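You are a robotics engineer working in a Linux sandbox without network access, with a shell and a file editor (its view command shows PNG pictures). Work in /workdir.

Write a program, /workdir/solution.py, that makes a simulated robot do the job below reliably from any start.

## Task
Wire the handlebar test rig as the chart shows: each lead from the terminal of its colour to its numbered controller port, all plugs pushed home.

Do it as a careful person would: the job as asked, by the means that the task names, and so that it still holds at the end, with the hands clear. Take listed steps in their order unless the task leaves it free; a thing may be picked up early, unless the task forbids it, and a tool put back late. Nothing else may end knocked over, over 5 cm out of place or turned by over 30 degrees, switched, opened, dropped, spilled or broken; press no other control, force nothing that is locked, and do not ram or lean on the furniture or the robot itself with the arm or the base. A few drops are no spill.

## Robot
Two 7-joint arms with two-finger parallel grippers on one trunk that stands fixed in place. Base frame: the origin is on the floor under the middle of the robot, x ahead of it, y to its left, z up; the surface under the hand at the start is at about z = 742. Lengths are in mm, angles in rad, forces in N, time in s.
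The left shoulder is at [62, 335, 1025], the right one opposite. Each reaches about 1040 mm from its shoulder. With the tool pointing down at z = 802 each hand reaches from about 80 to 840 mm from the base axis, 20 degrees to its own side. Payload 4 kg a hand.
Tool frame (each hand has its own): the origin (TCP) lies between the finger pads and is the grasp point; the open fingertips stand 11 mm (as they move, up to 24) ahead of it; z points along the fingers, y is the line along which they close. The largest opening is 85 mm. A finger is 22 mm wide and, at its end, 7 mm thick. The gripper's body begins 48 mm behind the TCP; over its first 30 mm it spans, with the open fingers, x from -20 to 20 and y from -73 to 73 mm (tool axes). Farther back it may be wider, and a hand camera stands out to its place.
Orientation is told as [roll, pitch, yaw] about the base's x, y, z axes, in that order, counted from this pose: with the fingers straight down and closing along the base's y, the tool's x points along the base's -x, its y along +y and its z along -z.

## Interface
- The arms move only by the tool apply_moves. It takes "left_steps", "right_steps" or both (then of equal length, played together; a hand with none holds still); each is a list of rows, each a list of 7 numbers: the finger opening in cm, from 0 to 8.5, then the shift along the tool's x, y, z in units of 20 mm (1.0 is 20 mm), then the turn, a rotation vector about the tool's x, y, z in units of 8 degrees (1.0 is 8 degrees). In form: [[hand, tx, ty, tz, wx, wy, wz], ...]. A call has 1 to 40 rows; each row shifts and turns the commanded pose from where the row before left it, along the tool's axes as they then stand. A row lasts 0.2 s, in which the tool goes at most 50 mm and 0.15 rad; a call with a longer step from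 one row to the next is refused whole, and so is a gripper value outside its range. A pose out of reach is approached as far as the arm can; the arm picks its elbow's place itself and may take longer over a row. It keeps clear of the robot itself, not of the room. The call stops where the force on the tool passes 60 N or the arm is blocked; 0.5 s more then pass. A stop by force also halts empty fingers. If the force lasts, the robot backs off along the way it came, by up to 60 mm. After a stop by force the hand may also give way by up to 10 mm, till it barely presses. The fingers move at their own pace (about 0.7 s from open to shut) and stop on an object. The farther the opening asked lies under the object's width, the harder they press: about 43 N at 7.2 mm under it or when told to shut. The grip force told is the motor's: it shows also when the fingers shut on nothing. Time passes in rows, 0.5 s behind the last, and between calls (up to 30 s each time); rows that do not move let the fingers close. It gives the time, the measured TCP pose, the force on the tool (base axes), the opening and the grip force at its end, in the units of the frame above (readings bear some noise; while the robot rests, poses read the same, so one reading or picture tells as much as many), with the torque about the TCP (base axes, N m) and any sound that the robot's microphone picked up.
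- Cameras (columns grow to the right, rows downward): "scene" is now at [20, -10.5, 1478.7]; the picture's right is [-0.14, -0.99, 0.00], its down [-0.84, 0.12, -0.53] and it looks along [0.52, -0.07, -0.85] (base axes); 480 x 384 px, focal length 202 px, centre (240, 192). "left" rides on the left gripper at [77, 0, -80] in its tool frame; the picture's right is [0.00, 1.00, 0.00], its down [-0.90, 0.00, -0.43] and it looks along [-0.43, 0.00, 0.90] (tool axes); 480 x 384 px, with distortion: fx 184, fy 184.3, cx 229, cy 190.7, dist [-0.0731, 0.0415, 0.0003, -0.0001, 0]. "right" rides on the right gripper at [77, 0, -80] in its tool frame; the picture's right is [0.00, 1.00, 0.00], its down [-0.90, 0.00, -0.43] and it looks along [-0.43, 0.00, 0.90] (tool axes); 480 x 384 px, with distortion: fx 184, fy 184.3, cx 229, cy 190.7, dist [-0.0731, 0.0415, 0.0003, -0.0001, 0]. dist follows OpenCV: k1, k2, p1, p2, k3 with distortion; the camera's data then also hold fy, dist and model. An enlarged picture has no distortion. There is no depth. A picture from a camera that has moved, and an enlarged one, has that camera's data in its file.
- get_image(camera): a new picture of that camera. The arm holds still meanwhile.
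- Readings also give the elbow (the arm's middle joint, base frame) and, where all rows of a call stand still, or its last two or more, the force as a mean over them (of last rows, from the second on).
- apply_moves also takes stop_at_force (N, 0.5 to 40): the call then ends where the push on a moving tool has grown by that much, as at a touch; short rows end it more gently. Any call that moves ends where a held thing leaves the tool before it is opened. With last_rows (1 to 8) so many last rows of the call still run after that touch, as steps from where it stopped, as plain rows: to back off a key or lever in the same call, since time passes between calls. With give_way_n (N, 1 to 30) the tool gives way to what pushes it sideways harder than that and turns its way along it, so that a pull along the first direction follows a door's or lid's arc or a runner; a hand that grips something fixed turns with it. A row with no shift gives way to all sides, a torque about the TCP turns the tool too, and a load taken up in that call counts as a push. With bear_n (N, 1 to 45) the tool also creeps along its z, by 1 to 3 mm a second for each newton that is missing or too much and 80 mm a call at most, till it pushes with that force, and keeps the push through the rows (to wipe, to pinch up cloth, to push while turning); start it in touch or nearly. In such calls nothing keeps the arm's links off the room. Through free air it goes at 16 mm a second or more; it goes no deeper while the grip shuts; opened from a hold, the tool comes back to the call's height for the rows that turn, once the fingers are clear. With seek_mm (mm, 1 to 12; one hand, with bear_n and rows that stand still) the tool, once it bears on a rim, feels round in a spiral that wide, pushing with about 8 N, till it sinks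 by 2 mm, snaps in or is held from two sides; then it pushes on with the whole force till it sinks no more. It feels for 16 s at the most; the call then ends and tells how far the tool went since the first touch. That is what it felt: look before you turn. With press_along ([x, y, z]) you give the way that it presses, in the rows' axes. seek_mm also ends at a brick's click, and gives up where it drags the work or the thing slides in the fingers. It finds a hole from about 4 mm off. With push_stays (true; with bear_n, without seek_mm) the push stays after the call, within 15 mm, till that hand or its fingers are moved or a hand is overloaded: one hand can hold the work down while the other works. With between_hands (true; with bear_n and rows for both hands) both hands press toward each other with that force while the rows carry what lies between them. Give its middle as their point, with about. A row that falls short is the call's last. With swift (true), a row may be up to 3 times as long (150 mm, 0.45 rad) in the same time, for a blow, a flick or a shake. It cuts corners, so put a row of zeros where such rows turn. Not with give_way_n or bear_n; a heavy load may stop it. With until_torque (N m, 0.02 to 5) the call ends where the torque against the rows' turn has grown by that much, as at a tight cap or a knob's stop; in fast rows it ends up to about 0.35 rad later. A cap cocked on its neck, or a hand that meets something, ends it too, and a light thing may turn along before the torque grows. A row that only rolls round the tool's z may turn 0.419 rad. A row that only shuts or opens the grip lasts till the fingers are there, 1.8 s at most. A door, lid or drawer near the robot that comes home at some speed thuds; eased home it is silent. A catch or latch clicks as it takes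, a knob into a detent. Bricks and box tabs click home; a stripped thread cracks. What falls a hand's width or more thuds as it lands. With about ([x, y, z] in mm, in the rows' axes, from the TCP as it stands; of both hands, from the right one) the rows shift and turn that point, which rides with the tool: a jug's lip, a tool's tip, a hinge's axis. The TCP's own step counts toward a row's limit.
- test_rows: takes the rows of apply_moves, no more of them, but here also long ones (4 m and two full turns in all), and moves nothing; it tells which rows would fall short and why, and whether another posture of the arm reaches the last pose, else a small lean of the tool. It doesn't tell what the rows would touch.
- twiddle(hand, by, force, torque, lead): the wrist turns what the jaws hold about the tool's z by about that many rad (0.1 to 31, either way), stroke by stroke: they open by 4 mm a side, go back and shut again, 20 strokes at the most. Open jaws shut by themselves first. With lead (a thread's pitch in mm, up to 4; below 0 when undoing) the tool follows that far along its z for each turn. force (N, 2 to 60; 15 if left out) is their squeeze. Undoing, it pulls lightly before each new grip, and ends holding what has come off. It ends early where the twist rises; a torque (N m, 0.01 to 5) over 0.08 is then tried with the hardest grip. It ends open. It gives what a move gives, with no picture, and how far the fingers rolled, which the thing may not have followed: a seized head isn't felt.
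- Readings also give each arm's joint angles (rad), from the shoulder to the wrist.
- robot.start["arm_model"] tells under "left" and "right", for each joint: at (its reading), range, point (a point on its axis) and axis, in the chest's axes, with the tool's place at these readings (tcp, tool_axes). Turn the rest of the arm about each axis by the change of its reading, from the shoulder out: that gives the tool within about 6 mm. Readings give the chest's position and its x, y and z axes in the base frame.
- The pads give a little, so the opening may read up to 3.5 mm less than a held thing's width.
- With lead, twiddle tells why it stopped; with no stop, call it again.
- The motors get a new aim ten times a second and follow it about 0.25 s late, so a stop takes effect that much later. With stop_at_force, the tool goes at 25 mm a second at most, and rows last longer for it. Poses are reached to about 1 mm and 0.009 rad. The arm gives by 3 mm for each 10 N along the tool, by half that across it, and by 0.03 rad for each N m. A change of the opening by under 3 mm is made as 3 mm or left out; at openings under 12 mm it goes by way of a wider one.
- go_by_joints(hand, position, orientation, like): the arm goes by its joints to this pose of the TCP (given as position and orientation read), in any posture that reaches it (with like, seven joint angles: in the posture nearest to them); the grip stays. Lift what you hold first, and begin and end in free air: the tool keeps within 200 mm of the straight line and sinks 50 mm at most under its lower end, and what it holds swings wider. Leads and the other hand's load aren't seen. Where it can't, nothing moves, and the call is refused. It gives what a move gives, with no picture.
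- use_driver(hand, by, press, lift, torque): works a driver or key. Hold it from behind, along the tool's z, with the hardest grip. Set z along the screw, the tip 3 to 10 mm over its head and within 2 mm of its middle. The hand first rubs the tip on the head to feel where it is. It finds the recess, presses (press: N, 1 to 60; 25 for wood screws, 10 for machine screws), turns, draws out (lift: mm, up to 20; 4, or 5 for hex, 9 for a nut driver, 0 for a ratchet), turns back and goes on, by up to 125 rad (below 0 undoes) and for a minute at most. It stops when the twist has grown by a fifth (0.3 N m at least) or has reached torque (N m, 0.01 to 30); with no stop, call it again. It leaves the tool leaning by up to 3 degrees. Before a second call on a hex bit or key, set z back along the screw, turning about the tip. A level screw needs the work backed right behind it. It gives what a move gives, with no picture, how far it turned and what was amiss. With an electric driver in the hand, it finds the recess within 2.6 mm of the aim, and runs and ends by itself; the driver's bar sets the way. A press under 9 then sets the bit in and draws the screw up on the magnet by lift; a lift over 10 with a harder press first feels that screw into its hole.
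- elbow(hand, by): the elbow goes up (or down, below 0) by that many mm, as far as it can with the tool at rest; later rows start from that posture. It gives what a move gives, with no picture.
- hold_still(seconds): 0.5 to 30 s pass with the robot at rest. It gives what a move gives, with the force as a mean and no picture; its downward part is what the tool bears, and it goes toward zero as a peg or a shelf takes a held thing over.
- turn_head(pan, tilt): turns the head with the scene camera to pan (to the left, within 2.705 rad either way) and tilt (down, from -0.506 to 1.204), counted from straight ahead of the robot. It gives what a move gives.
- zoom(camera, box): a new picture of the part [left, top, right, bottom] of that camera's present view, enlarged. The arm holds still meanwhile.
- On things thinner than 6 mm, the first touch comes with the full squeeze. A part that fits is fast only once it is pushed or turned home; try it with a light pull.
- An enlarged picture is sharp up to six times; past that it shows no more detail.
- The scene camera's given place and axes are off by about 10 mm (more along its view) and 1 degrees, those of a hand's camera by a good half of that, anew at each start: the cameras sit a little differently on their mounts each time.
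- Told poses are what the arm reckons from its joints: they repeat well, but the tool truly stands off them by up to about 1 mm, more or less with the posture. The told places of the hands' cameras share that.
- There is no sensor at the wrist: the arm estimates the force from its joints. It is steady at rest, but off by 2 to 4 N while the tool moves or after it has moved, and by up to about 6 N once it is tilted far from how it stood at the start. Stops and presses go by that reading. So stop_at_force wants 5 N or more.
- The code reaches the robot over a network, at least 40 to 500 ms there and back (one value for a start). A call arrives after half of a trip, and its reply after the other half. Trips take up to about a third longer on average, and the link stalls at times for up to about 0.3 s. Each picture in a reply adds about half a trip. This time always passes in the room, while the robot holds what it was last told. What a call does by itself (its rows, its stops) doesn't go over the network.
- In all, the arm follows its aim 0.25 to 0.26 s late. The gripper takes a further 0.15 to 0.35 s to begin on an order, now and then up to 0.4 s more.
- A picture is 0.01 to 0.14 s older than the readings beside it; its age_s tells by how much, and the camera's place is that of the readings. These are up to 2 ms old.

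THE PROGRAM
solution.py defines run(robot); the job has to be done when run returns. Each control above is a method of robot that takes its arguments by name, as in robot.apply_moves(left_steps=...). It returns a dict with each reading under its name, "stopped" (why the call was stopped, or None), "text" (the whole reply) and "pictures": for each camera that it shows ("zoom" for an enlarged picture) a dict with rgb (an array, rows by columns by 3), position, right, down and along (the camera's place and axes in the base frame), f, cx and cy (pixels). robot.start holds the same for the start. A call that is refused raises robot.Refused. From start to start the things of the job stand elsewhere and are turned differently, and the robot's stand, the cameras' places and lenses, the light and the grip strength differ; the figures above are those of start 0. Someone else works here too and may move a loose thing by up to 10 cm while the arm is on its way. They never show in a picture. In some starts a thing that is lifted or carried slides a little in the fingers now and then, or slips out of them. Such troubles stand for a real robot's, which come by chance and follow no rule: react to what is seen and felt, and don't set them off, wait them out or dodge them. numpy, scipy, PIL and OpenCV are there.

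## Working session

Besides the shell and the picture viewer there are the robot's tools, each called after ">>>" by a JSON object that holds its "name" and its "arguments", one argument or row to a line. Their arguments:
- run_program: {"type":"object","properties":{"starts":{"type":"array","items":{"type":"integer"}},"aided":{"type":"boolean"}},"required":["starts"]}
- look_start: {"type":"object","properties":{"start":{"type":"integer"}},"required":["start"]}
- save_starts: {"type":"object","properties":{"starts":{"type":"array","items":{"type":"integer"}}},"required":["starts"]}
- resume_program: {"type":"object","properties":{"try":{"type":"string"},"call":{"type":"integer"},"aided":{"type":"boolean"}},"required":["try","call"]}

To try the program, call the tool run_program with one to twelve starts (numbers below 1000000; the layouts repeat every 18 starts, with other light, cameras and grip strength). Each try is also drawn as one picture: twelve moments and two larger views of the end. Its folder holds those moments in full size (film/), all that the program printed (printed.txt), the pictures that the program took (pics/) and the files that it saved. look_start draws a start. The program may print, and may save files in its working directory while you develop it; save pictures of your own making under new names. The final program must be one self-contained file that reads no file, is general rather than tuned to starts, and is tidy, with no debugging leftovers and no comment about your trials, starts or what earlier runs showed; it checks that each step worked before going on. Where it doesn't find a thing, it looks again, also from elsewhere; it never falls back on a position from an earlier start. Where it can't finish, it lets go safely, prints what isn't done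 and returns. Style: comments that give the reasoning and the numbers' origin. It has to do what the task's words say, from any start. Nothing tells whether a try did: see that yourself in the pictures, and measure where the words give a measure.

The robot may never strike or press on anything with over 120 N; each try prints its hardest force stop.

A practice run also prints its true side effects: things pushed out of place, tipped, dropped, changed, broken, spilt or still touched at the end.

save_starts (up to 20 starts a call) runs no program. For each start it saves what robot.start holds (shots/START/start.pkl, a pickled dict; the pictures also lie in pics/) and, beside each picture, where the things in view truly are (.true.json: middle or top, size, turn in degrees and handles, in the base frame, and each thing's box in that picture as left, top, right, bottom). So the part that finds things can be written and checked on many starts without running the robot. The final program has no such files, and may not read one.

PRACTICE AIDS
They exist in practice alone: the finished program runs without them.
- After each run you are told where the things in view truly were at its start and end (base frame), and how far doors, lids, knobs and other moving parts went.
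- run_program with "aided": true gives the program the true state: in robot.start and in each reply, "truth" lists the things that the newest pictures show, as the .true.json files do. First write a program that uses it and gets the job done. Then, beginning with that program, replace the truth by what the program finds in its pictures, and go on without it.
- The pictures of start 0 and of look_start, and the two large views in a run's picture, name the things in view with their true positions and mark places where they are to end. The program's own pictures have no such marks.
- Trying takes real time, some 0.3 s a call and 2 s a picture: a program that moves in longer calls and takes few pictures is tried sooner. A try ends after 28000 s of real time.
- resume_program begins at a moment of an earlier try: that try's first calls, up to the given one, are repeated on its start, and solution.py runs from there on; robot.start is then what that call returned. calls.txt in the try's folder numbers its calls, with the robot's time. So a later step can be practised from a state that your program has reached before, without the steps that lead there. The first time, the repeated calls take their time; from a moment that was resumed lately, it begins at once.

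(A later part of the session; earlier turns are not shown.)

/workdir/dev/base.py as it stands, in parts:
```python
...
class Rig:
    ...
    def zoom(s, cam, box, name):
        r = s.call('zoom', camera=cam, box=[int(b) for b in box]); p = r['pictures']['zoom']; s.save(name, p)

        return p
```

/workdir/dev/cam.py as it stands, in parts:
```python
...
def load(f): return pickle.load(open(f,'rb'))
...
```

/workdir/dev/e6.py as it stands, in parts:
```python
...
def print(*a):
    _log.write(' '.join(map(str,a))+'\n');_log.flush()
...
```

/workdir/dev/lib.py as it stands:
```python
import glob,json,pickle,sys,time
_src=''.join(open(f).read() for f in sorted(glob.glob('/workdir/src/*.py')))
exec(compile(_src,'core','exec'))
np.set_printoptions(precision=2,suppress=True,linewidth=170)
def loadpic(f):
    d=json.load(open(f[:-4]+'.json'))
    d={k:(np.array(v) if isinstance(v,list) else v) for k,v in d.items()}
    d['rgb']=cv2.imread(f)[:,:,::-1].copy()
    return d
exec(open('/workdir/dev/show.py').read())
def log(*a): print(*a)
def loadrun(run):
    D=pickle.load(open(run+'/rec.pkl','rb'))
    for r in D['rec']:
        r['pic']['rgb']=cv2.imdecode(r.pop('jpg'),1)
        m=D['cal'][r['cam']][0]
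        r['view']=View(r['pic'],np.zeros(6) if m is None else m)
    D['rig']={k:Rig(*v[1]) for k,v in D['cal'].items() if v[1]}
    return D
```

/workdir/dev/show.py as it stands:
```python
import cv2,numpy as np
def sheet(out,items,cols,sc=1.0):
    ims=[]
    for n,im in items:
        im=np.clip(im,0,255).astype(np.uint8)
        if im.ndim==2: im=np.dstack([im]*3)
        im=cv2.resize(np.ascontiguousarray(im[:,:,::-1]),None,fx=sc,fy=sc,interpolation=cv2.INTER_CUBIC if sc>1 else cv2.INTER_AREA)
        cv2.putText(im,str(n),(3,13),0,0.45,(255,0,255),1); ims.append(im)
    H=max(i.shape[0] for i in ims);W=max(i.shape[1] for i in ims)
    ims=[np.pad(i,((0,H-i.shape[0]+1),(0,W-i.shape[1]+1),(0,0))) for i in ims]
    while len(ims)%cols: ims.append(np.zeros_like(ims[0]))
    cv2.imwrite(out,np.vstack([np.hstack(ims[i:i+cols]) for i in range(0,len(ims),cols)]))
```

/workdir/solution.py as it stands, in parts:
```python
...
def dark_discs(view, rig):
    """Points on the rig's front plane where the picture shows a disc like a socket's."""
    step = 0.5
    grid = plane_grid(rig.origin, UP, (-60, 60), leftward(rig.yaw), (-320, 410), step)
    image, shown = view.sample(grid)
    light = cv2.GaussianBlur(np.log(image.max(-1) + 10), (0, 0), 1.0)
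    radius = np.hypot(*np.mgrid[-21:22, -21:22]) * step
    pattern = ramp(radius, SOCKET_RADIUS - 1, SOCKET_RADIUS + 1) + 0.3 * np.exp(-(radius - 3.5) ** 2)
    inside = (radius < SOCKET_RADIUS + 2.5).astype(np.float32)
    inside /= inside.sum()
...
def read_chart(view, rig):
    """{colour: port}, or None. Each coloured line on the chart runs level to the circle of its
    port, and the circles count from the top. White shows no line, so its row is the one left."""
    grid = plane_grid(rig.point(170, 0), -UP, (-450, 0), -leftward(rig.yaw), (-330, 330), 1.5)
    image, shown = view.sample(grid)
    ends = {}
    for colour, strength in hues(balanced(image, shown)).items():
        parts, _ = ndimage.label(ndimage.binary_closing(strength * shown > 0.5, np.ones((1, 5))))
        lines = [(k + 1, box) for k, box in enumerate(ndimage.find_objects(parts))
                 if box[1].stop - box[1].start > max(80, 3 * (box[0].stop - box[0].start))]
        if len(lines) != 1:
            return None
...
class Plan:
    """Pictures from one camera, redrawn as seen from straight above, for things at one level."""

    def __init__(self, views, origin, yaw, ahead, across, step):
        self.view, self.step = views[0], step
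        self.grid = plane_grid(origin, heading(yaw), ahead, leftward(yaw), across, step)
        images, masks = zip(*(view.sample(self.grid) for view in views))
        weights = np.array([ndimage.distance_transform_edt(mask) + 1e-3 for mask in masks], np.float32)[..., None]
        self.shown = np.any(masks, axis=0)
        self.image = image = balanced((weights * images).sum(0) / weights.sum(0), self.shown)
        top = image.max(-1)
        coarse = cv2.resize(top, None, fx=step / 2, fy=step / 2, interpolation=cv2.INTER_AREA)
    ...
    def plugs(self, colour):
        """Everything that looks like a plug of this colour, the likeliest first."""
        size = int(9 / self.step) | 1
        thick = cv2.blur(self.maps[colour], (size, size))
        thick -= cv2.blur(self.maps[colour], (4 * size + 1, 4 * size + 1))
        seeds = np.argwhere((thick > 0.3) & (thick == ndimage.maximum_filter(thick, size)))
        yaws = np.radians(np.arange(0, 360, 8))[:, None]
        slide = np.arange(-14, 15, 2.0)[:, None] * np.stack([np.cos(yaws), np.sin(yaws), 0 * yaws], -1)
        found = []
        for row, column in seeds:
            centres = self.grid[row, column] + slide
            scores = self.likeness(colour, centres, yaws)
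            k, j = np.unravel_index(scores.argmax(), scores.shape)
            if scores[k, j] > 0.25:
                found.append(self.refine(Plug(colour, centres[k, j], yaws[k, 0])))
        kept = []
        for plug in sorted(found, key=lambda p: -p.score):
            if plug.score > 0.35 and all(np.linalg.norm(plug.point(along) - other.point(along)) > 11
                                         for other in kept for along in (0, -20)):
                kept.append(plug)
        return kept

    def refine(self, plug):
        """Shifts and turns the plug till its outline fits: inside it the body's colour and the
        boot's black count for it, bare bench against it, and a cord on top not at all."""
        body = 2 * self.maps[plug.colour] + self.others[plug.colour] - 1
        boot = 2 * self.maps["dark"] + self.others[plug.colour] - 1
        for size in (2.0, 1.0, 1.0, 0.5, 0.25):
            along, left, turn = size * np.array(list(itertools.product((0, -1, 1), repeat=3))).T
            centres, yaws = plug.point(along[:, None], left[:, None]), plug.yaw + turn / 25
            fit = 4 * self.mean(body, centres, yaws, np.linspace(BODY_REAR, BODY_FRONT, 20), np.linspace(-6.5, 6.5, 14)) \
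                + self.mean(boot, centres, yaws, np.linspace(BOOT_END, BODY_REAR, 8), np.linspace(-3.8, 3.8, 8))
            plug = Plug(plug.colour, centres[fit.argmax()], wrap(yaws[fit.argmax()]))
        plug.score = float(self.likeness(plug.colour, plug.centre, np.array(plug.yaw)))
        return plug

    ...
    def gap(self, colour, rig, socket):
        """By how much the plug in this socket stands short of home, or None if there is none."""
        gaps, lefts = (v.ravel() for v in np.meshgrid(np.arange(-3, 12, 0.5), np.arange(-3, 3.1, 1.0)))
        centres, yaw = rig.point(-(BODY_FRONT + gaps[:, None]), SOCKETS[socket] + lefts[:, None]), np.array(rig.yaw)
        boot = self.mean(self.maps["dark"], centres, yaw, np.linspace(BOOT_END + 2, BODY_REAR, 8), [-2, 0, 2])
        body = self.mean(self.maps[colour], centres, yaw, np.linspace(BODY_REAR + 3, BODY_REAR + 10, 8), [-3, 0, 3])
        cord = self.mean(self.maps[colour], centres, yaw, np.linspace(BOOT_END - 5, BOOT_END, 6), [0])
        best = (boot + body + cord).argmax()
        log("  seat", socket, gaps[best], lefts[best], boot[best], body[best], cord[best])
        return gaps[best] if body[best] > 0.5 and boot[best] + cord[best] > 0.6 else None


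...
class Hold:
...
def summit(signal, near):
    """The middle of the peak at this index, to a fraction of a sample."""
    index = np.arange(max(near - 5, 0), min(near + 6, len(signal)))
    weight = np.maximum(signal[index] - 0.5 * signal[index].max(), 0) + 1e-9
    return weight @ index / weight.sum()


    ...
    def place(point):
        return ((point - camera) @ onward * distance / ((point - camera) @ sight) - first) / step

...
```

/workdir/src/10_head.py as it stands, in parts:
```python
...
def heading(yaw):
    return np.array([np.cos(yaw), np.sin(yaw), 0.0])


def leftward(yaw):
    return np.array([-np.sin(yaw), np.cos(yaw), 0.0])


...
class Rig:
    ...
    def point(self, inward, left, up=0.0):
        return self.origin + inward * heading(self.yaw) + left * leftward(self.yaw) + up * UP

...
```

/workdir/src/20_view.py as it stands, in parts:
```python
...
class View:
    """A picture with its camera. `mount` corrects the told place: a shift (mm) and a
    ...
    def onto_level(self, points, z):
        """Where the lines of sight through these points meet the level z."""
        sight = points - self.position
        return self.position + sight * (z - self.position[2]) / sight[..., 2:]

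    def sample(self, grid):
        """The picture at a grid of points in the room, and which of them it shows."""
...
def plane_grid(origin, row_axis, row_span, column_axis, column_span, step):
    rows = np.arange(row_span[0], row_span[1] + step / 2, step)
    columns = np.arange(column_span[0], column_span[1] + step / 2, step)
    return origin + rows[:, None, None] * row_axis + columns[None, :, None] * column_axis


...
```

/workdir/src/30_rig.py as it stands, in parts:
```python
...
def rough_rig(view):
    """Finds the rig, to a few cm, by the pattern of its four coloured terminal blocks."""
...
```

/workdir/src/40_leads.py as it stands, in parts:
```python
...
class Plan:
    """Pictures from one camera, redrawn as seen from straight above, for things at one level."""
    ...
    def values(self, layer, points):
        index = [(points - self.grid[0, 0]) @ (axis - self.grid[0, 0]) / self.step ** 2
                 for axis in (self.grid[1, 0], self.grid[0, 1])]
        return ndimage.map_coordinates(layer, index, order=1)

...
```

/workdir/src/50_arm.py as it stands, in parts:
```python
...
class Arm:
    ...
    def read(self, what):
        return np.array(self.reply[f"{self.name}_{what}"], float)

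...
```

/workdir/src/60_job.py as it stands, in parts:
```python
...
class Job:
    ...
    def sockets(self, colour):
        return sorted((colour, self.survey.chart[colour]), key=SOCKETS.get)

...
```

View /workdir/v/a.png

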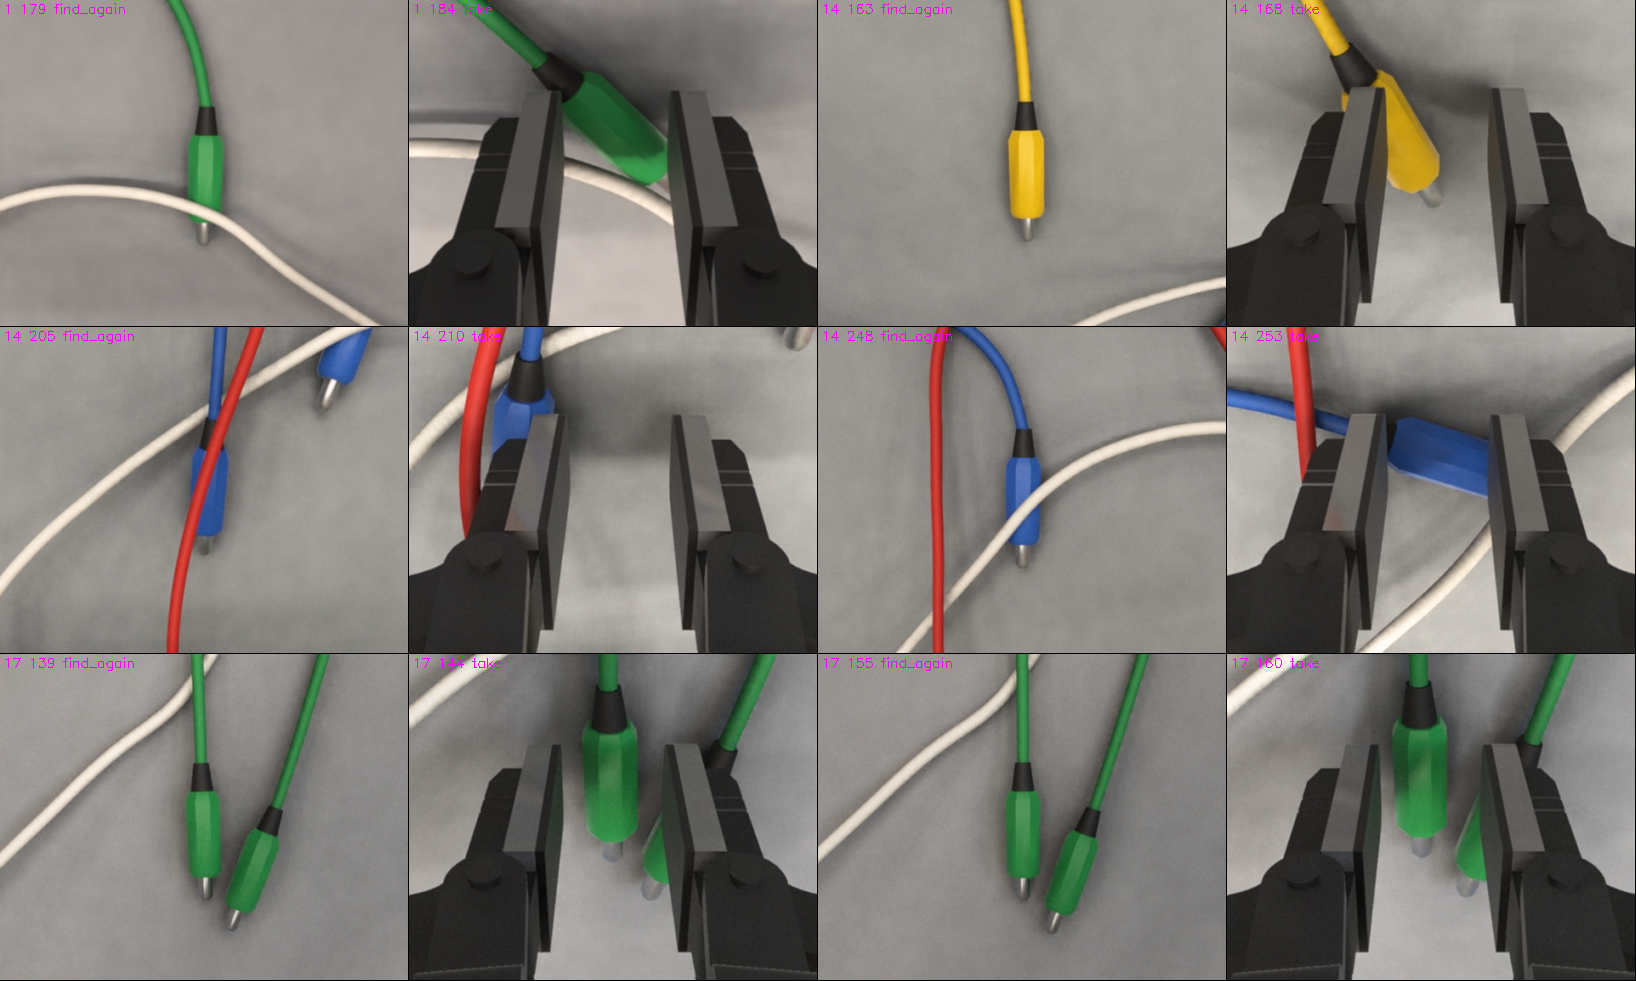

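```bash
cd /workdir && ls shots | sort -n | tr '\n' ' '; cat dev/t8.py; cat > dev/t12.py <<'E'
exec(open('dev/lib.py').read())
items=[]
for run,ns in (('012_start1',[222,275,302,179]),('012_start14',[163,109,316,290]),('012_start8',[130,157,235,104])):
    D=loadrun('runs/'+run)
    import re
    col={int(m[1])+2:m[2] for m in re.finditer(r'\[(\d+)\] === connect (\w+)',open('runs/'+run+'/log.txt').read())}
    for n in ns:
        r=[r for r in D['rec'] if r['n']==n and r['cam']!='scene'][0]
        v=r['view']; rig=D['rig'][r['cam']]; z=rig.bench+6
        mid=v.onto_level(v.position+np.r_[(np.array([240,192])-v.centre)/v.focal,1]@v.axes,z)
        yaw=r['state'][r['cam']+'_orientation'][2]
        p=Plan([v],mid,yaw,(-60,60),(-50,50),0.5)
        im=np.hstack([p.image,np.dstack([p.others[col[n]]*255,p.maps['white']*255,p.maps[col[n]]*255])])
        items.append(('%s %d'%(run[9:],n),im[::-1]))
sheet('v/a.png',items,4,1.0)
E
python3 dev/t12.py
```

```text
0 1 2 3 4 5 6 7 8 9 10 11 12 13 14 15 16 17 exec(open('dev/lib.py').read())
for run in sys.argv[1:]:
  D=loadrun(run); rig=D['rig']['scene']; R=D['rec']
  ov=[r for r in R if 'overview' in r['who']]
  def cmp(ps,truth,rig):
    out=[]
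    for p in ps:
        T=[t for t in truth if t['name']==p.colour+' lead plug']
        t=min(T,key=lambda t:np.linalg.norm(t['centre']-p.centre),default=None)
        if t is None or np.linalg.norm(t['centre']-p.centre)>15: out.append('%s:FALSE%s %.2f'%(p.colour[0],rig.local(p.centre)[:2].astype(int),p.score)); continue
        e=t['centre']-p.centre
        out.append('%s:%.1f,%.1f,%d %.2f'%(p.colour[0],e@heading(p.yaw),e@leftward(p.yaw),np.degrees(wrap(np.radians(t['yaw']+90)-p.yaw)),p.score))
    return ' | '.join(out)
  for a,b in list(zip(ov[::2],ov[1::2]))[:11]:
    t0=time.time()
    plan=Plan([a['view'],b['view']],rig.point(0,0,-36),rig.yaw,(-400,0),(-500,520),1.0)
    ps=[p for c in COLOURS for p in plan.plugs(c) if rig.local(p.centre)[0]<-12]
    print(a['n'],'%.1fs'%(time.time()-t0),cmp(ps,a['truth']+b['truth'],rig))
  for r in R:
    if r['who'][:2]==['look_at','pick']:
        v=r['view']; c=v.onto_level(v.position+v.axes[2]+v.axes[0]*(240-v.centre[0])/v.focal[0]+v.axes[1]*(192-v.centre[1])/v.focal[0],748)
        plan=Plan([v],c,0.,(-90,90),(-90,90),0.5)
        print(r['n'],cmp([p for c in COLOURS for p in plan.plugs(c)],r['truth'],rig))
```

View /workdir/v/a.png

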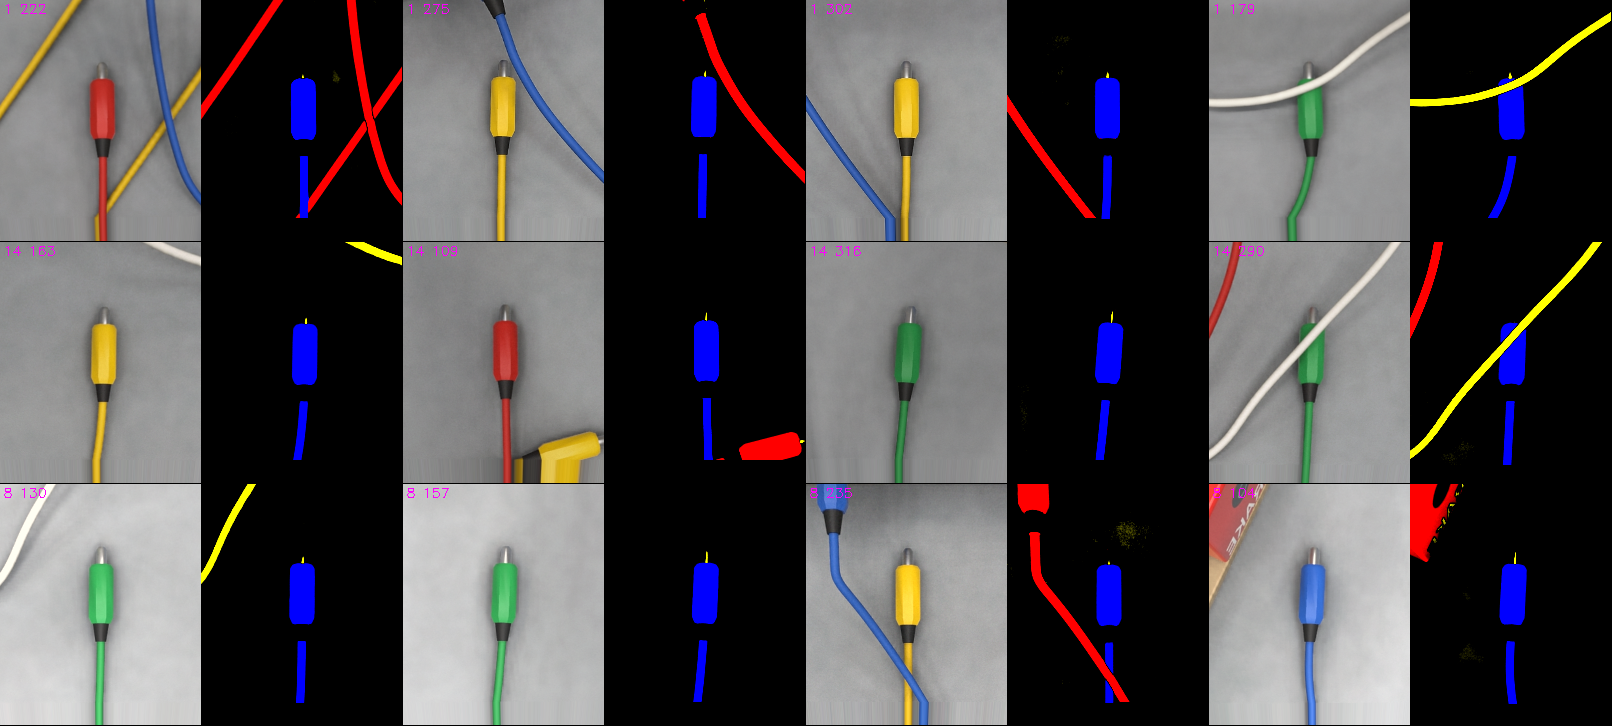

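>>> {"name": "save_starts", "arguments": {
  "starts": [100,101,102,103,104,105,106,107,108,109,110,111,112,113,114,115,116,117,118,119]
}}

```text
shots/100: start.pkl, pics/000_scene.true.json, pics/000_right.true.json, pics/000_left.true.json
shots/101: start.pkl, pics/000_scene.true.json, pics/000_right.true.json, pics/000_left.true.json
shots/102: start.pkl, pics/000_scene.true.json, pics/000_right.true.json, pics/000_left.true.json
shots/103: start.pkl, pics/000_scene.true.json, pics/000_right.true.json, pics/000_left.true.json
shots/104: start.pkl, pics/000_scene.true.json, pics/000_right.true.json, pics/000_left.true.json
shots/105: start.pkl, pics/000_scene.true.json, pics/000_right.true.json, pics/000_left.true.json
shots/106: start.pkl, pics/000_scene.true.json, pics/000_right.true.json, pics/000_left.true.json
shots/107: start.pkl, pics/000_scene.true.json, pics/000_right.true.json, pics/000_left.true.json
shots/108: start.pkl, pics/000_scene.true.json, pics/000_right.true.json, pics/000_left.true.json
shots/109: start.pkl, pics/000_scene.true.json, pics/000_right.true.json, pics/000_left.true.json
shots/110: start.pkl, pics/000_scene.true.json, pics/000_right.true.json, pics/000_left.true.json
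shots/111: start.pkl, pics/000_scene.true.json, pics/000_right.true.json, pics/000_left.true.json
shots/112: start.pkl, pics/000_scene.true.json, pics/000_right.true.json, pics/000_left.true.json
shots/113: start.pkl, pics/000_scene.true.json, pics/000_right.true.json, pics/000_left.true.json
shots/114: start.pkl, pics/000_scene.true.json, pics/000_right.true.json, pics/000_left.true.json
shots/115: start.pkl, pics/000_scene.true.json, pics/000_right.true.json, pics/000_left.true.json
shots/116: start.pkl, pics/000_scene.true.json, pics/000_right.true.json, pics/000_left.true.json
shots/117: start.pkl, pics/000_scene.true.json, pics/000_right.true.json, pics/000_left.true.json
shots/118: start.pkl, pics/000_scene.true.json, pics/000_right.true.json, pics/000_left.true.json
shots/119: start.pkl, pics/000_scene.true.json, pics/000_right.true.json, pics/000_left.true.json
```

>>> {"name": "save_starts", "arguments": {
  "starts": [120,121,122,123,124,125,126,127,128,129,130,131,132,133,134,135,136,137,138,139]
}}

```text
shots/120: start.pkl, pics/000_scene.true.json, pics/000_right.true.json, pics/000_left.true.json
shots/121: start.pkl, pics/000_scene.true.json, pics/000_right.true.json, pics/000_left.true.json
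shots/122: start.pkl, pics/000_scene.true.json, pics/000_right.true.json, pics/000_left.true.json
shots/123: start.pkl, pics/000_scene.true.json, pics/000_right.true.json, pics/000_left.true.json
shots/124: start.pkl, pics/000_scene.true.json, pics/000_right.true.json, pics/000_left.true.json
shots/125: start.pkl, pics/000_scene.true.json, pics/000_right.true.json, pics/000_left.true.json
shots/126: start.pkl, pics/000_scene.true.json, pics/000_right.true.json, pics/000_left.true.json
shots/127: start.pkl, pics/000_scene.true.json, pics/000_right.true.json, pics/000_left.true.json
shots/128: start.pkl, pics/000_scene.true.json, pics/000_right.true.json, pics/000_left.true.json
shots/129: start.pkl, pics/000_scene.true.json, pics/000_right.true.json, pics/000_left.true.json
shots/130: start.pkl, pics/000_scene.true.json, pics/000_right.true.json, pics/000_left.true.json
shots/131: start.pkl, pics/000_scene.true.json, pics/000_right.true.json, pics/000_left.true.json
shots/132: start.pkl, pics/000_scene.true.json, pics/000_right.true.json, pics/000_left.true.json
shots/133: start.pkl, pics/000_scene.true.json, pics/000_right.true.json, pics/000_left.true.json
shots/134: start.pkl, pics/000_scene.true.json, pics/000_right.true.json, pics/000_left.true.json
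shots/135: start.pkl, pics/000_scene.true.json, pics/000_right.true.json, pics/000_left.true.json
shots/136: start.pkl, pics/000_scene.true.json, pics/000_right.true.json, pics/000_left.true.json
shots/137: start.pkl, pics/000_scene.true.json, pics/000_right.true.json, pics/000_left.true.json
shots/138: start.pkl, pics/000_scene.true.json, pics/000_right.true.json, pics/000_left.true.json
shots/139: start.pkl, pics/000_scene.true.json, pics/000_right.true.json, pics/000_left.true.json
```

```bash
cd /workdir && cat > dev/t13.py <<'E'
exec(open('dev/lib.py').read())
import os
rows=[]
for s in sorted(map(int,os.listdir('shots'))):
    st=pickle.load(open(f'shots/{s}/start.pkl','rb'))
    v=View(st['pictures']['scene']); rig=rough_rig(v)
    out=[]
    for c in ('scene','left','right'):
        w=View(st['pictures'][c])
        g=plane_grid(rig.point(0,0,-42),heading(0),(-300,-30),leftward(0),(-350,350),4.)
        im,sh=w.sample(g); px=im[sh]; px=px[(px.min(-1)>0.7*px.max(-1))&(px.max(-1)>70)]
        out.append(np.percentile(px,70,axis=0).astype(int) if len(px) else np.zeros(3,int))
    rows.append((s,out,rig,st))
rows.sort(key=lambda r:-max(o.max() for o in r[1]))
for s,out,rig,st in rows[:10]+rows[-6:]: print(s,*out,rig.origin.round(),np.degrees(rig.yaw).round())
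items=[]
for s,out,rig,st in rows[:4]+rows[-2:]:
    for c in ('scene','left'): items.append(('%d %s'%(s,c),st['pictures'][c]['rgb']))
sheet('v/a.png',items,4,0.85)
E
python3 dev/t13.py
```

```text
8 [182 191 197] [231 238 248] [206 212 219] [634. -42. 784.] -2.0
118 [176 169 162] [233 232 226] [201 188 179] [655. -55. 784.] 0.0
4 [231 213 191] [204 188 170] [208 200 183] [648. -68. 784.] -2.0
117 [151 151 153] [171 163 159] [225 229 228] [625. -70. 784.] 0.0
7 [156 151 137] [205 194 177] [222 215 198] [625. -90. 784.] 0.0
14 [175 174 168] [182 181 175] [221 215 208] [ 694. -106.  784.] 2.0
123 [168 166 163] [221 206 194] [218 214 209] [672. -47. 784.] 2.0
17 [200 196 194] [186 182 177] [219 216 213] [655. -25. 784.] 0.0
115 [165 165 159] [186 183 174] [210 218 217] [657. -57. 784.] 2.0
131 [174 169 159] [217 206 193] [187 183 171] [655. -70. 784.] 0.0
109 [166 168 161] [186 187 179] [181 182 178] [705. -30. 784.] 0.0
112 [167 163 167] [168 166 169] [182 181 187] [650. -60. 784.] 0.0
126 [185 178 173] [180 182 182] [179 183 180] [ 650. -160.  784.] 0.0
134 [162 169 166] [185 184 175] [174 175 170] [634. -52. 784.] -2.0
110 [166 167 161] [182 179 172] [181 184 182] [663. -68. 784.] -2.0
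121 [151 145 138] [183 179 177] [177 168 164] [623. -68. 784.] 2.0
```

View /workdir/v/a.png

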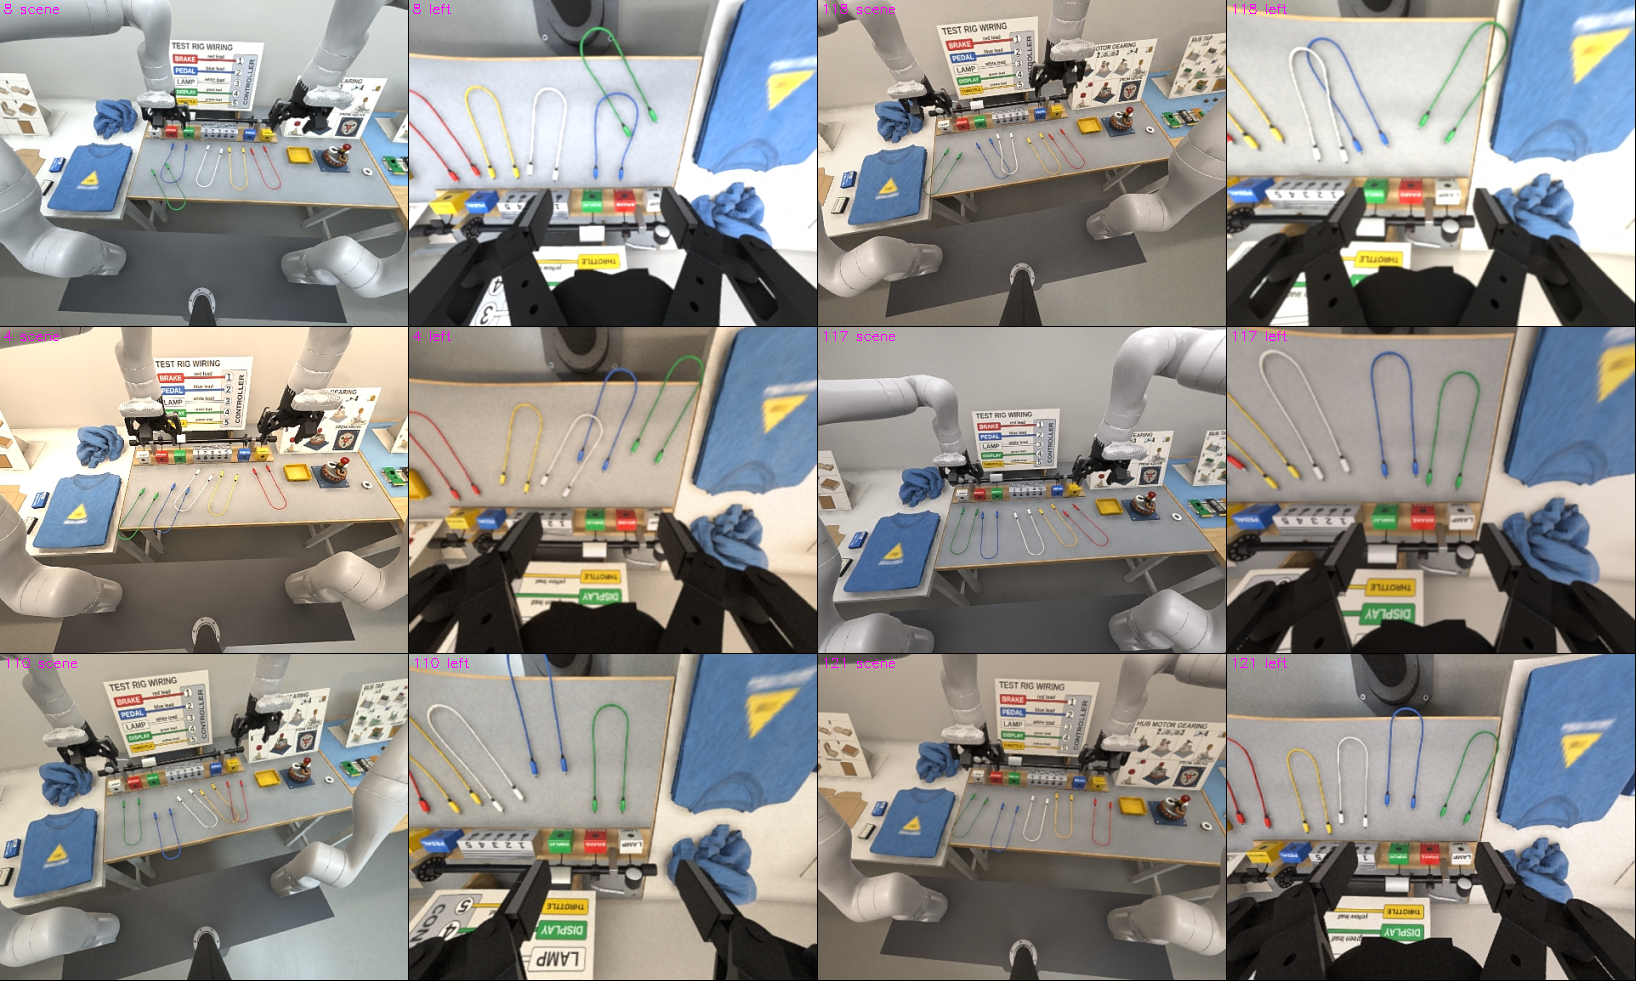

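```bash
cd /workdir && cat dev/res.py; cat > dev/t14.py <<'E'
exec(open('dev/lib.py').read())
for run in sys.argv[1:]:
    D=pickle.load(open(run+'/rec.pkl','rb')); R=[r for r in D['rec'] if r['cam']=='scene'][-2:]
    T={tuple(t['centre']):t for r in R for t in r['truth'] if 'plug' in t['name']}
    print(run,[ (t['name'][0],*t['centre'],t['yaw']) for t in T.values()])
print([ (t['name'],t.get('centre')) for t in R[0]['truth']+R[1]['truth'] if 'plug' not in t['name']])
E
python3 dev/t14.py runs/012_start*
```

```text
# judge a run from the truth in its last overview
exec(open('dev/lib.py').read())
for run in sys.argv[1:]:
    D=loadrun(run); rig=D['rig']['scene']; R=D['rec']
    T={tuple(t['centre']):t for r in R[-2:] for t in r['truth'] or [] if 'plug' in t['name']}
    print(run,[(t['name'][0],*rig.local(np.array(k)).round().astype(int).tolist()) for k,t in T.items()])
runs/012_start1 [('w', 672.0, 329.0, 784.0, -88.0), ('w', 673.0, -11.0, 784.0, -90.0), ('r', 673.0, 239.0, 784.0, -89.0), ('r', 673.0, 57.0, 784.0, -90.0), ('g', 672.0, 149.0, 784.0, -90.0), ('g', 673.0, -45.0, 784.0, -91.0), ('b', 673.0, 23.0, 784.0, -89.0), ('b', 673.0, -170.0, 784.0, -92.0), ('y', 673.0, -79.0, 784.0, -90.0), ('y', 673.0, -261.0, 784.0, -90.0)]
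runs/012_start14 [('w', 673.0, 229.0, 784.0, -89.0), ('w', 673.0, -110.0, 784.0, -92.0), ('r', 673.0, 139.0, 784.0, -89.0), ('r', 672.0, -43.0, 784.0, -89.0), ('g', 673.0, 49.0, 784.0, -90.0), ('g', 673.0, -145.0, 784.0, -91.0), ('b', 673.0, -77.0, 785.0, -90.0), ('b', 673.0, -271.0, 784.0, -90.0), ('y', 673.0, -179.0, 784.0, -90.0), ('y', 673.0, -361.0, 784.0, -90.0)]
runs/012_start17 [('w', 623.0, 329.0, 784.0, -89.0), ('w', 623.0, -10.0, 784.0, -91.0), ('r', 623.0, 239.0, 784.0, -90.0), ('r', 623.0, 57.0, 784.0, -90.0), ('g', 623.0, 149.0, 784.0, -89.0), ('g', 623.0, -45.0, 785.0, -90.0), ('b', 623.0, 23.0, 784.0, -88.0), ('b', 623.0, -172.0, 784.0, -88.0), ('y', 623.0, -79.0, 784.0, -90.0), ('y', 623.0, -261.0, 784.0, -90.0)]
runs/012_start8 [('w', 622.0, 279.0, 784.0, -88.0), ('w', 623.0, -61.0, 784.0, -90.0), ('r', 623.0, 189.0, 784.0, -89.0), ('r', 623.0, 7.0, 784.0, -90.0), ('g', 623.0, 99.0, 784.0, -90.0), ('g', 623.0, -94.0, 784.0, -91.0), ('b', 623.0, -27.0, 784.0, -89.0), ('b', 623.0, -221.0, 784.0, -89.0), ('y', 623.0, -129.0, 784.0, -90.0), ('y', 623.0, -310.0, 784.0, -91.0)]
[('white rig lead', [534.0, 107.0, 762.0]), ('red rig lead', [502.0, 98.0, 762.0]), ('green rig lead', [503.0, 1.0, 763.0]), ('blue rig lead', [509.0, -146.0, 763.0]), ('yellow rig lead', [507.0, -203.0, 762.0]), ('folded blue t-shirt', [406.0, 514.0, 769.0]), ('white rig lead', [534.0, 107.0, 762.0]), ('red rig lead', [502.0, 98.0, 762.0]), ('green rig lead', [503.0, 1.0, 763.0]), ('blue rig lead', [509.0, -146.0, 763.0]), ('yellow rig lead', [507.0, -203.0, 762.0]), ('folded blue t-shirt', [406.0, 514.0, 769.0]), ('red knurled nut', [532.0, -629.0, 859.0])]
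```

```bash
cd /workdir && cp -r src dev/old/src_v2 && cat > src/10_head.py <<'E'
"""Wires the handlebar test rig as its chart shows.

The head camera finds the rig and reads the chart. All three cameras are then calibrated on the
rig's ten sockets, whose spacing is known. After that one step is repeated: look at the whole
bench, check the plugs that are in, and take the next loose plug to its socket. Each plug is
found again from close above before it is gripped, and measured between the fingers before it
is pushed in. Every step starts from fresh pictures, so a plug that slips or a lead that someone
moves is simply found again.

Lengths are in mm, angles in rad, forces in N. The sizes of rig, bench and leads were measured
in the cameras' pictures; those of the robot come from its description.
"""
import itertools
from collections import Counter
from dataclasses import dataclass

import cv2
import numpy as np
from scipy import ndimage
from scipy.optimize import least_squares
from scipy.spatial.transform import Rotation

SIDE = {"left": 1, "right": -1}
UP = np.array([0.0, 0.0, 1.0])
BENCH_GUESS = 742.0         # the height given for the surface; only the first search uses it

# The sockets stand in one level row on the rig's front; this is how far each is left of port 3.
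TERMINALS = {"white": 340.0, "red": 250.0, "green": 160.0, "blue": -160.0, "yellow": -250.0}
PORTS = {1: 68.0, 2: 34.0, 3: 0.0, 4: -34.0, 5: -68.0}
SOCKETS = {**TERMINALS, **PORTS}
COLOURS = tuple(TERMINALS)
SOCKET_HEIGHT = 42.0        # above the bench
SOCKET_RADIUS = 8.0         # of the dark disc round the hole

# A plug, along its axis from the middle of its body: steel pin, coloured body, black boot, cord.
PIN_TIP, BODY_FRONT, BODY_REAR, BOOT_END = 24.0, 14.0, -14.5, -24.0
PLUG_RADIUS = 6.0
HOME = PIN_TIP - BODY_FRONT     # how deep the pin is in when the body meets the socket
CORD_LENGTH = 420.0


class Trouble(Exception):
    """A step did not work out."""


class Missing(Trouble):
    """A closer look shows no plug where one seemed to lie."""


def heading(yaw):
    return np.array([np.cos(yaw), np.sin(yaw), 0.0])


def leftward(yaw):
    return np.array([-np.sin(yaw), np.cos(yaw), 0.0])


def bearing(vector):
    return np.arctan2(vector[1], vector[0])


def wrap(angle):
    return (angle + np.pi) % (2 * np.pi) - np.pi


def apart(a, b):
    """The distance between points as seen from above."""
    return np.linalg.norm(a[..., :2] - b[..., :2], axis=-1)


@dataclass
class Rig:
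    """Where the rig stands: the mouth of port 3, and the way that plugs go in.
    Its own coordinates are (inward, left, up); the leads lie at negative `inward`."""
    origin: np.ndarray
    yaw: float

    def point(self, inward, left, up=0.0):
        return self.origin + inward * heading(self.yaw) + left * leftward(self.yaw) + up * UP

    def socket(self, name):
        return self.point(0.0, SOCKETS[name])

    def local(self, points):
        return (points - self.origin) @ np.array([heading(self.yaw), leftward(self.yaw), UP]).T

    @property
    def bench(self):
        return self.origin[2] - SOCKET_HEIGHT
E
cat > src/20_view.py <<'E'


# ---------------------------------------------------------------- pictures

class View:
    """A picture with its camera. `mount` corrects the told place: a shift and a rotation
    vector, both in the camera's own axes, so that it holds wherever the camera goes."""

    def __init__(self, picture, mount=np.zeros(6)):
        self.picture = picture
        self.rgb = picture["rgb"]
        told = np.array([picture["right"], picture["down"], picture["along"]], float)
        self.position = picture["position"] + mount[:3] @ told
        self.axes = Rotation.from_rotvec(mount[3:]).as_matrix() @ told
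        self.focal = np.array([picture["f"], picture.get("fy", picture["f"])])
        self.centre = np.array([picture["cx"], picture["cy"]])
        self.dist = np.array(picture.get("dist", np.zeros(5)), float)

    def project(self, points):
        """Pixels of points in the room, by OpenCV's lens model."""
        local = (points - self.position) @ self.axes.T
        depth = np.maximum(local[..., 2], 1e-3)
        x, y = local[..., 0] / depth, local[..., 1] / depth
        k1, k2, p1, p2, k3 = self.dist
        r2 = x * x + y * y
        radial = 1 + r2 * (k1 + r2 * (k2 + r2 * k3))
        bent = np.stack([x * radial + 2 * p1 * x * y + p2 * (r2 + 2 * x * x),
                         y * radial + 2 * p2 * x * y + p1 * (r2 + 2 * y * y)], -1)
        return bent * self.focal + self.centre

    def onto_level(self, points, z):
        """Where the lines of sight through these points meet the level z."""
        sight = points - self.position
        return self.position + sight * (z - self.position[2]) / sight[..., 2:]

    def sample(self, grid):
        """The picture at a grid of points in the room, and which of them it shows."""
        pixels = np.clip(self.project(grid) - 0.5, -1e4, 1e4).astype(np.float32)    # centres lie at halves
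        rows, columns = self.rgb.shape[:2]
        shown = ((pixels >= 0) & (pixels <= [columns - 1, rows - 1])).all(-1)
        image = cv2.remap(self.rgb, pixels, None, cv2.INTER_LINEAR, borderMode=cv2.BORDER_REPLICATE)
        return image.astype(np.float32), shown

    def zoom_box(self, points):
        """The smallest box of the picture's shape that holds the points; six times at the most."""
        pixels = self.project(np.reshape(points, (-1, 3)))
        size = np.array(self.rgb.shape[1::-1], float)
        half = size * np.clip((np.ptp(pixels, axis=0) / size).max(), 1 / 6, 1) / 2
        middle = np.clip((pixels.min(0) + pixels.max(0)) / 2, half, size - half)
        return [int(round(v)) for v in (*(middle - half), *(middle + half))]


def plane_grid(origin, row_axis, row_span, column_axis, column_span, step):
    rows = np.arange(row_span[0], row_span[1] + step / 2, step)
    columns = np.arange(column_span[0], column_span[1] + step / 2, step)
    return origin + rows[:, None, None] * row_axis + columns[None, :, None] * column_axis


def ramp(value, low, high):
    """A soft threshold: 0 at `low`, 1 at `high`."""
    return np.clip((value - low) / (high - low), 0.0, 1.0).astype(np.float32)


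def balanced(image, where):
    """Takes out the colour cast: bench, wall and chart are grey, and they fill most of a view."""
    pixels = image[where]
    top = pixels.max(-1)
    grey = pixels[(top > 50) & (top < 250) & (pixels.min(-1) > 0.6 * top)]
    if len(grey) < 50:
        return image
    cast = np.median(grey / grey.mean(-1, keepdims=True), axis=0)
    return image / cast.astype(np.float32)


def hues(image):
    """How surely (0 to 1) each pixel has each of the four strong colours. All tests are shares
    of the brightest channel, so that shadows don't matter; the 12 keeps grain in the black
    parts out. Each ramp lies between the grey bench and the lead's own colour."""
    red, green, blue = np.moveaxis(image, -1, 0)
    top = image.max(-1) + 12.0
    return {
        "red": ramp((red - np.maximum(green, blue)) / top, 0.15, 0.40) * ramp(green / top, 0.65, 0.5),
        "yellow": ramp((np.minimum(red, green) - blue) / top, 0.20, 0.45) * ramp(green / top, 0.45, 0.6),
        "green": ramp((green - np.maximum(red, blue)) / top, 0.08, 0.25),
        "blue": ramp((blue - np.maximum(red, green)) / top, 0.10, 0.28),
    }
E
cat > src/30_rig.py <<'E'


# ---------------------------------------------------------------- finding the rig

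def rough_rig(view):
    """Finds the rig, to a few cm, by the pattern of its four coloured terminal blocks; or None."""
    step = 5.0
    level = np.array([0.0, 0.0, BENCH_GUESS + SOCKET_HEIGHT])
    best_score, best = 0.0, None
    for yaw in np.radians(np.arange(-30, 31, 2)):
        grid = plane_grid(level, heading(yaw), (250, 1000), leftward(yaw), (-900, 900), step)
        image, shown = view.sample(grid)
        score = 1.0
        for colour, strength in hues(balanced(image, shown)).items():
            # A block covers about 45 x 65 mm of this view; wider things of its colour cancel out.
            block = cv2.blur(strength * shown, (9, 13))
            beside = cv2.blur(strength * shown, (33, 13))
            score = score * np.roll(np.clip(block - beside, 0.02, 1), -int(TERMINALS[colour] / step), axis=1)
        row, column = np.unravel_index(score.argmax(), score.shape)
        if score[row, column] > best_score:
            # The blocks' tops make them seem some 15 mm behind their sockets.
            best_score, best = score[row, column], Rig(grid[row, column] - 15 * heading(yaw), yaw)
    return best if best_score ** 0.25 > 0.12 else None      # one hidden block is borne, two are not


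def dark_discs(view, rig):
    """Points on the rig's front plane where the picture shows a disc like a socket's."""
    step = 0.5
    grid = plane_grid(rig.origin, UP, (-60, 60), leftward(rig.yaw), (-320, 410), step)
    image, shown = view.sample(grid)
    light = cv2.GaussianBlur(np.log(image.max(-1) + 10), (0, 0), 1.0)

    # Normalised correlation with a dark disc that has a faint metal ring round its hole.
    radius = np.hypot(*np.mgrid[-21:22, -21:22]) * step
    pattern = ramp(radius, SOCKET_RADIUS - 1, SOCKET_RADIUS + 1) + 0.3 * np.exp(-(radius - 3.5) ** 2)
    inside = (radius < SOCKET_RADIUS + 2.5).astype(np.float32)
    inside /= inside.sum()
    pattern = (pattern - (pattern * inside).sum()).astype(np.float32)
    spread = cv2.filter2D(light ** 2, -1, inside) - cv2.filter2D(light, -1, inside) ** 2
    match = cv2.filter2D(light, -1, pattern * inside) / np.sqrt((spread + 1e-3) * (pattern ** 2 * inside).sum())
    match *= ndimage.minimum_filter(shown, len(pattern))
    peaks = np.argwhere((match > 0.6) & (match == ndimage.maximum_filter(match, 21)))

    # The rim is then found along 48 spokes. An oval is fitted, since the plane is known only
    # roughly; a rim that strays from it by 0.3 mm is that of a letter or of a half-hidden disc.
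    turn = np.linspace(0, 2 * np.pi, 48, endpoint=False)
    oval = np.stack([np.ones_like(turn), np.sin(turn), np.cos(turn), np.sin(2 * turn), np.cos(2 * turn)], 1)
    reach = np.arange(SOCKET_RADIUS - 2.5, SOCKET_RADIUS + 2.6, 0.125) / step
    discs = []
    for row, column in peaks.astype(float):
        for _ in range(3):
            spokes = ndimage.map_coordinates(
                light, [row + np.outer(np.sin(turn), reach), column + np.outer(np.cos(turn), reach)], order=1)
            rise = np.gradient(spokes, axis=1)
            rise = np.maximum(rise - 0.5 * rise.max(1, keepdims=True), 0) + 1e-9
            edge = (rise * reach).sum(1) / rise.sum(1)
            fit = np.linalg.lstsq(oval, edge, rcond=None)[0]
            row, column = row + fit[1], column + fit[2]
        if (edge - oval @ fit).std() * step < 0.3:
            discs.append(grid[0, 0] + step * (row * UP + column * leftward(rig.yaw)))
    return np.array(discs).reshape(-1, 3)


def find_sockets(view, rig, doubt):
    """{socket: pixel}, for a rig whose place is known to within `doubt`. Every pair of discs is
    tried as every pair of sockets, and the pairing that explains most discs wins. The ports
    repeat every 34 mm, so a tie counts as not found."""
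    discs = dark_discs(view, rig)
    flat = rig.local(view.onto_level(discs, rig.origin[2]))
    spots = flat[:, 1] + 1j * flat[:, 0]        # as complex numbers, one factor turns and scales
    names = sorted(SOCKETS, key=SOCKETS.get)
    places = np.array([SOCKETS[name] for name in names])
    pairings = set()
    for i, j in itertools.permutations(range(len(spots)), 2):
        for a, b in itertools.combinations(range(len(places)), 2):
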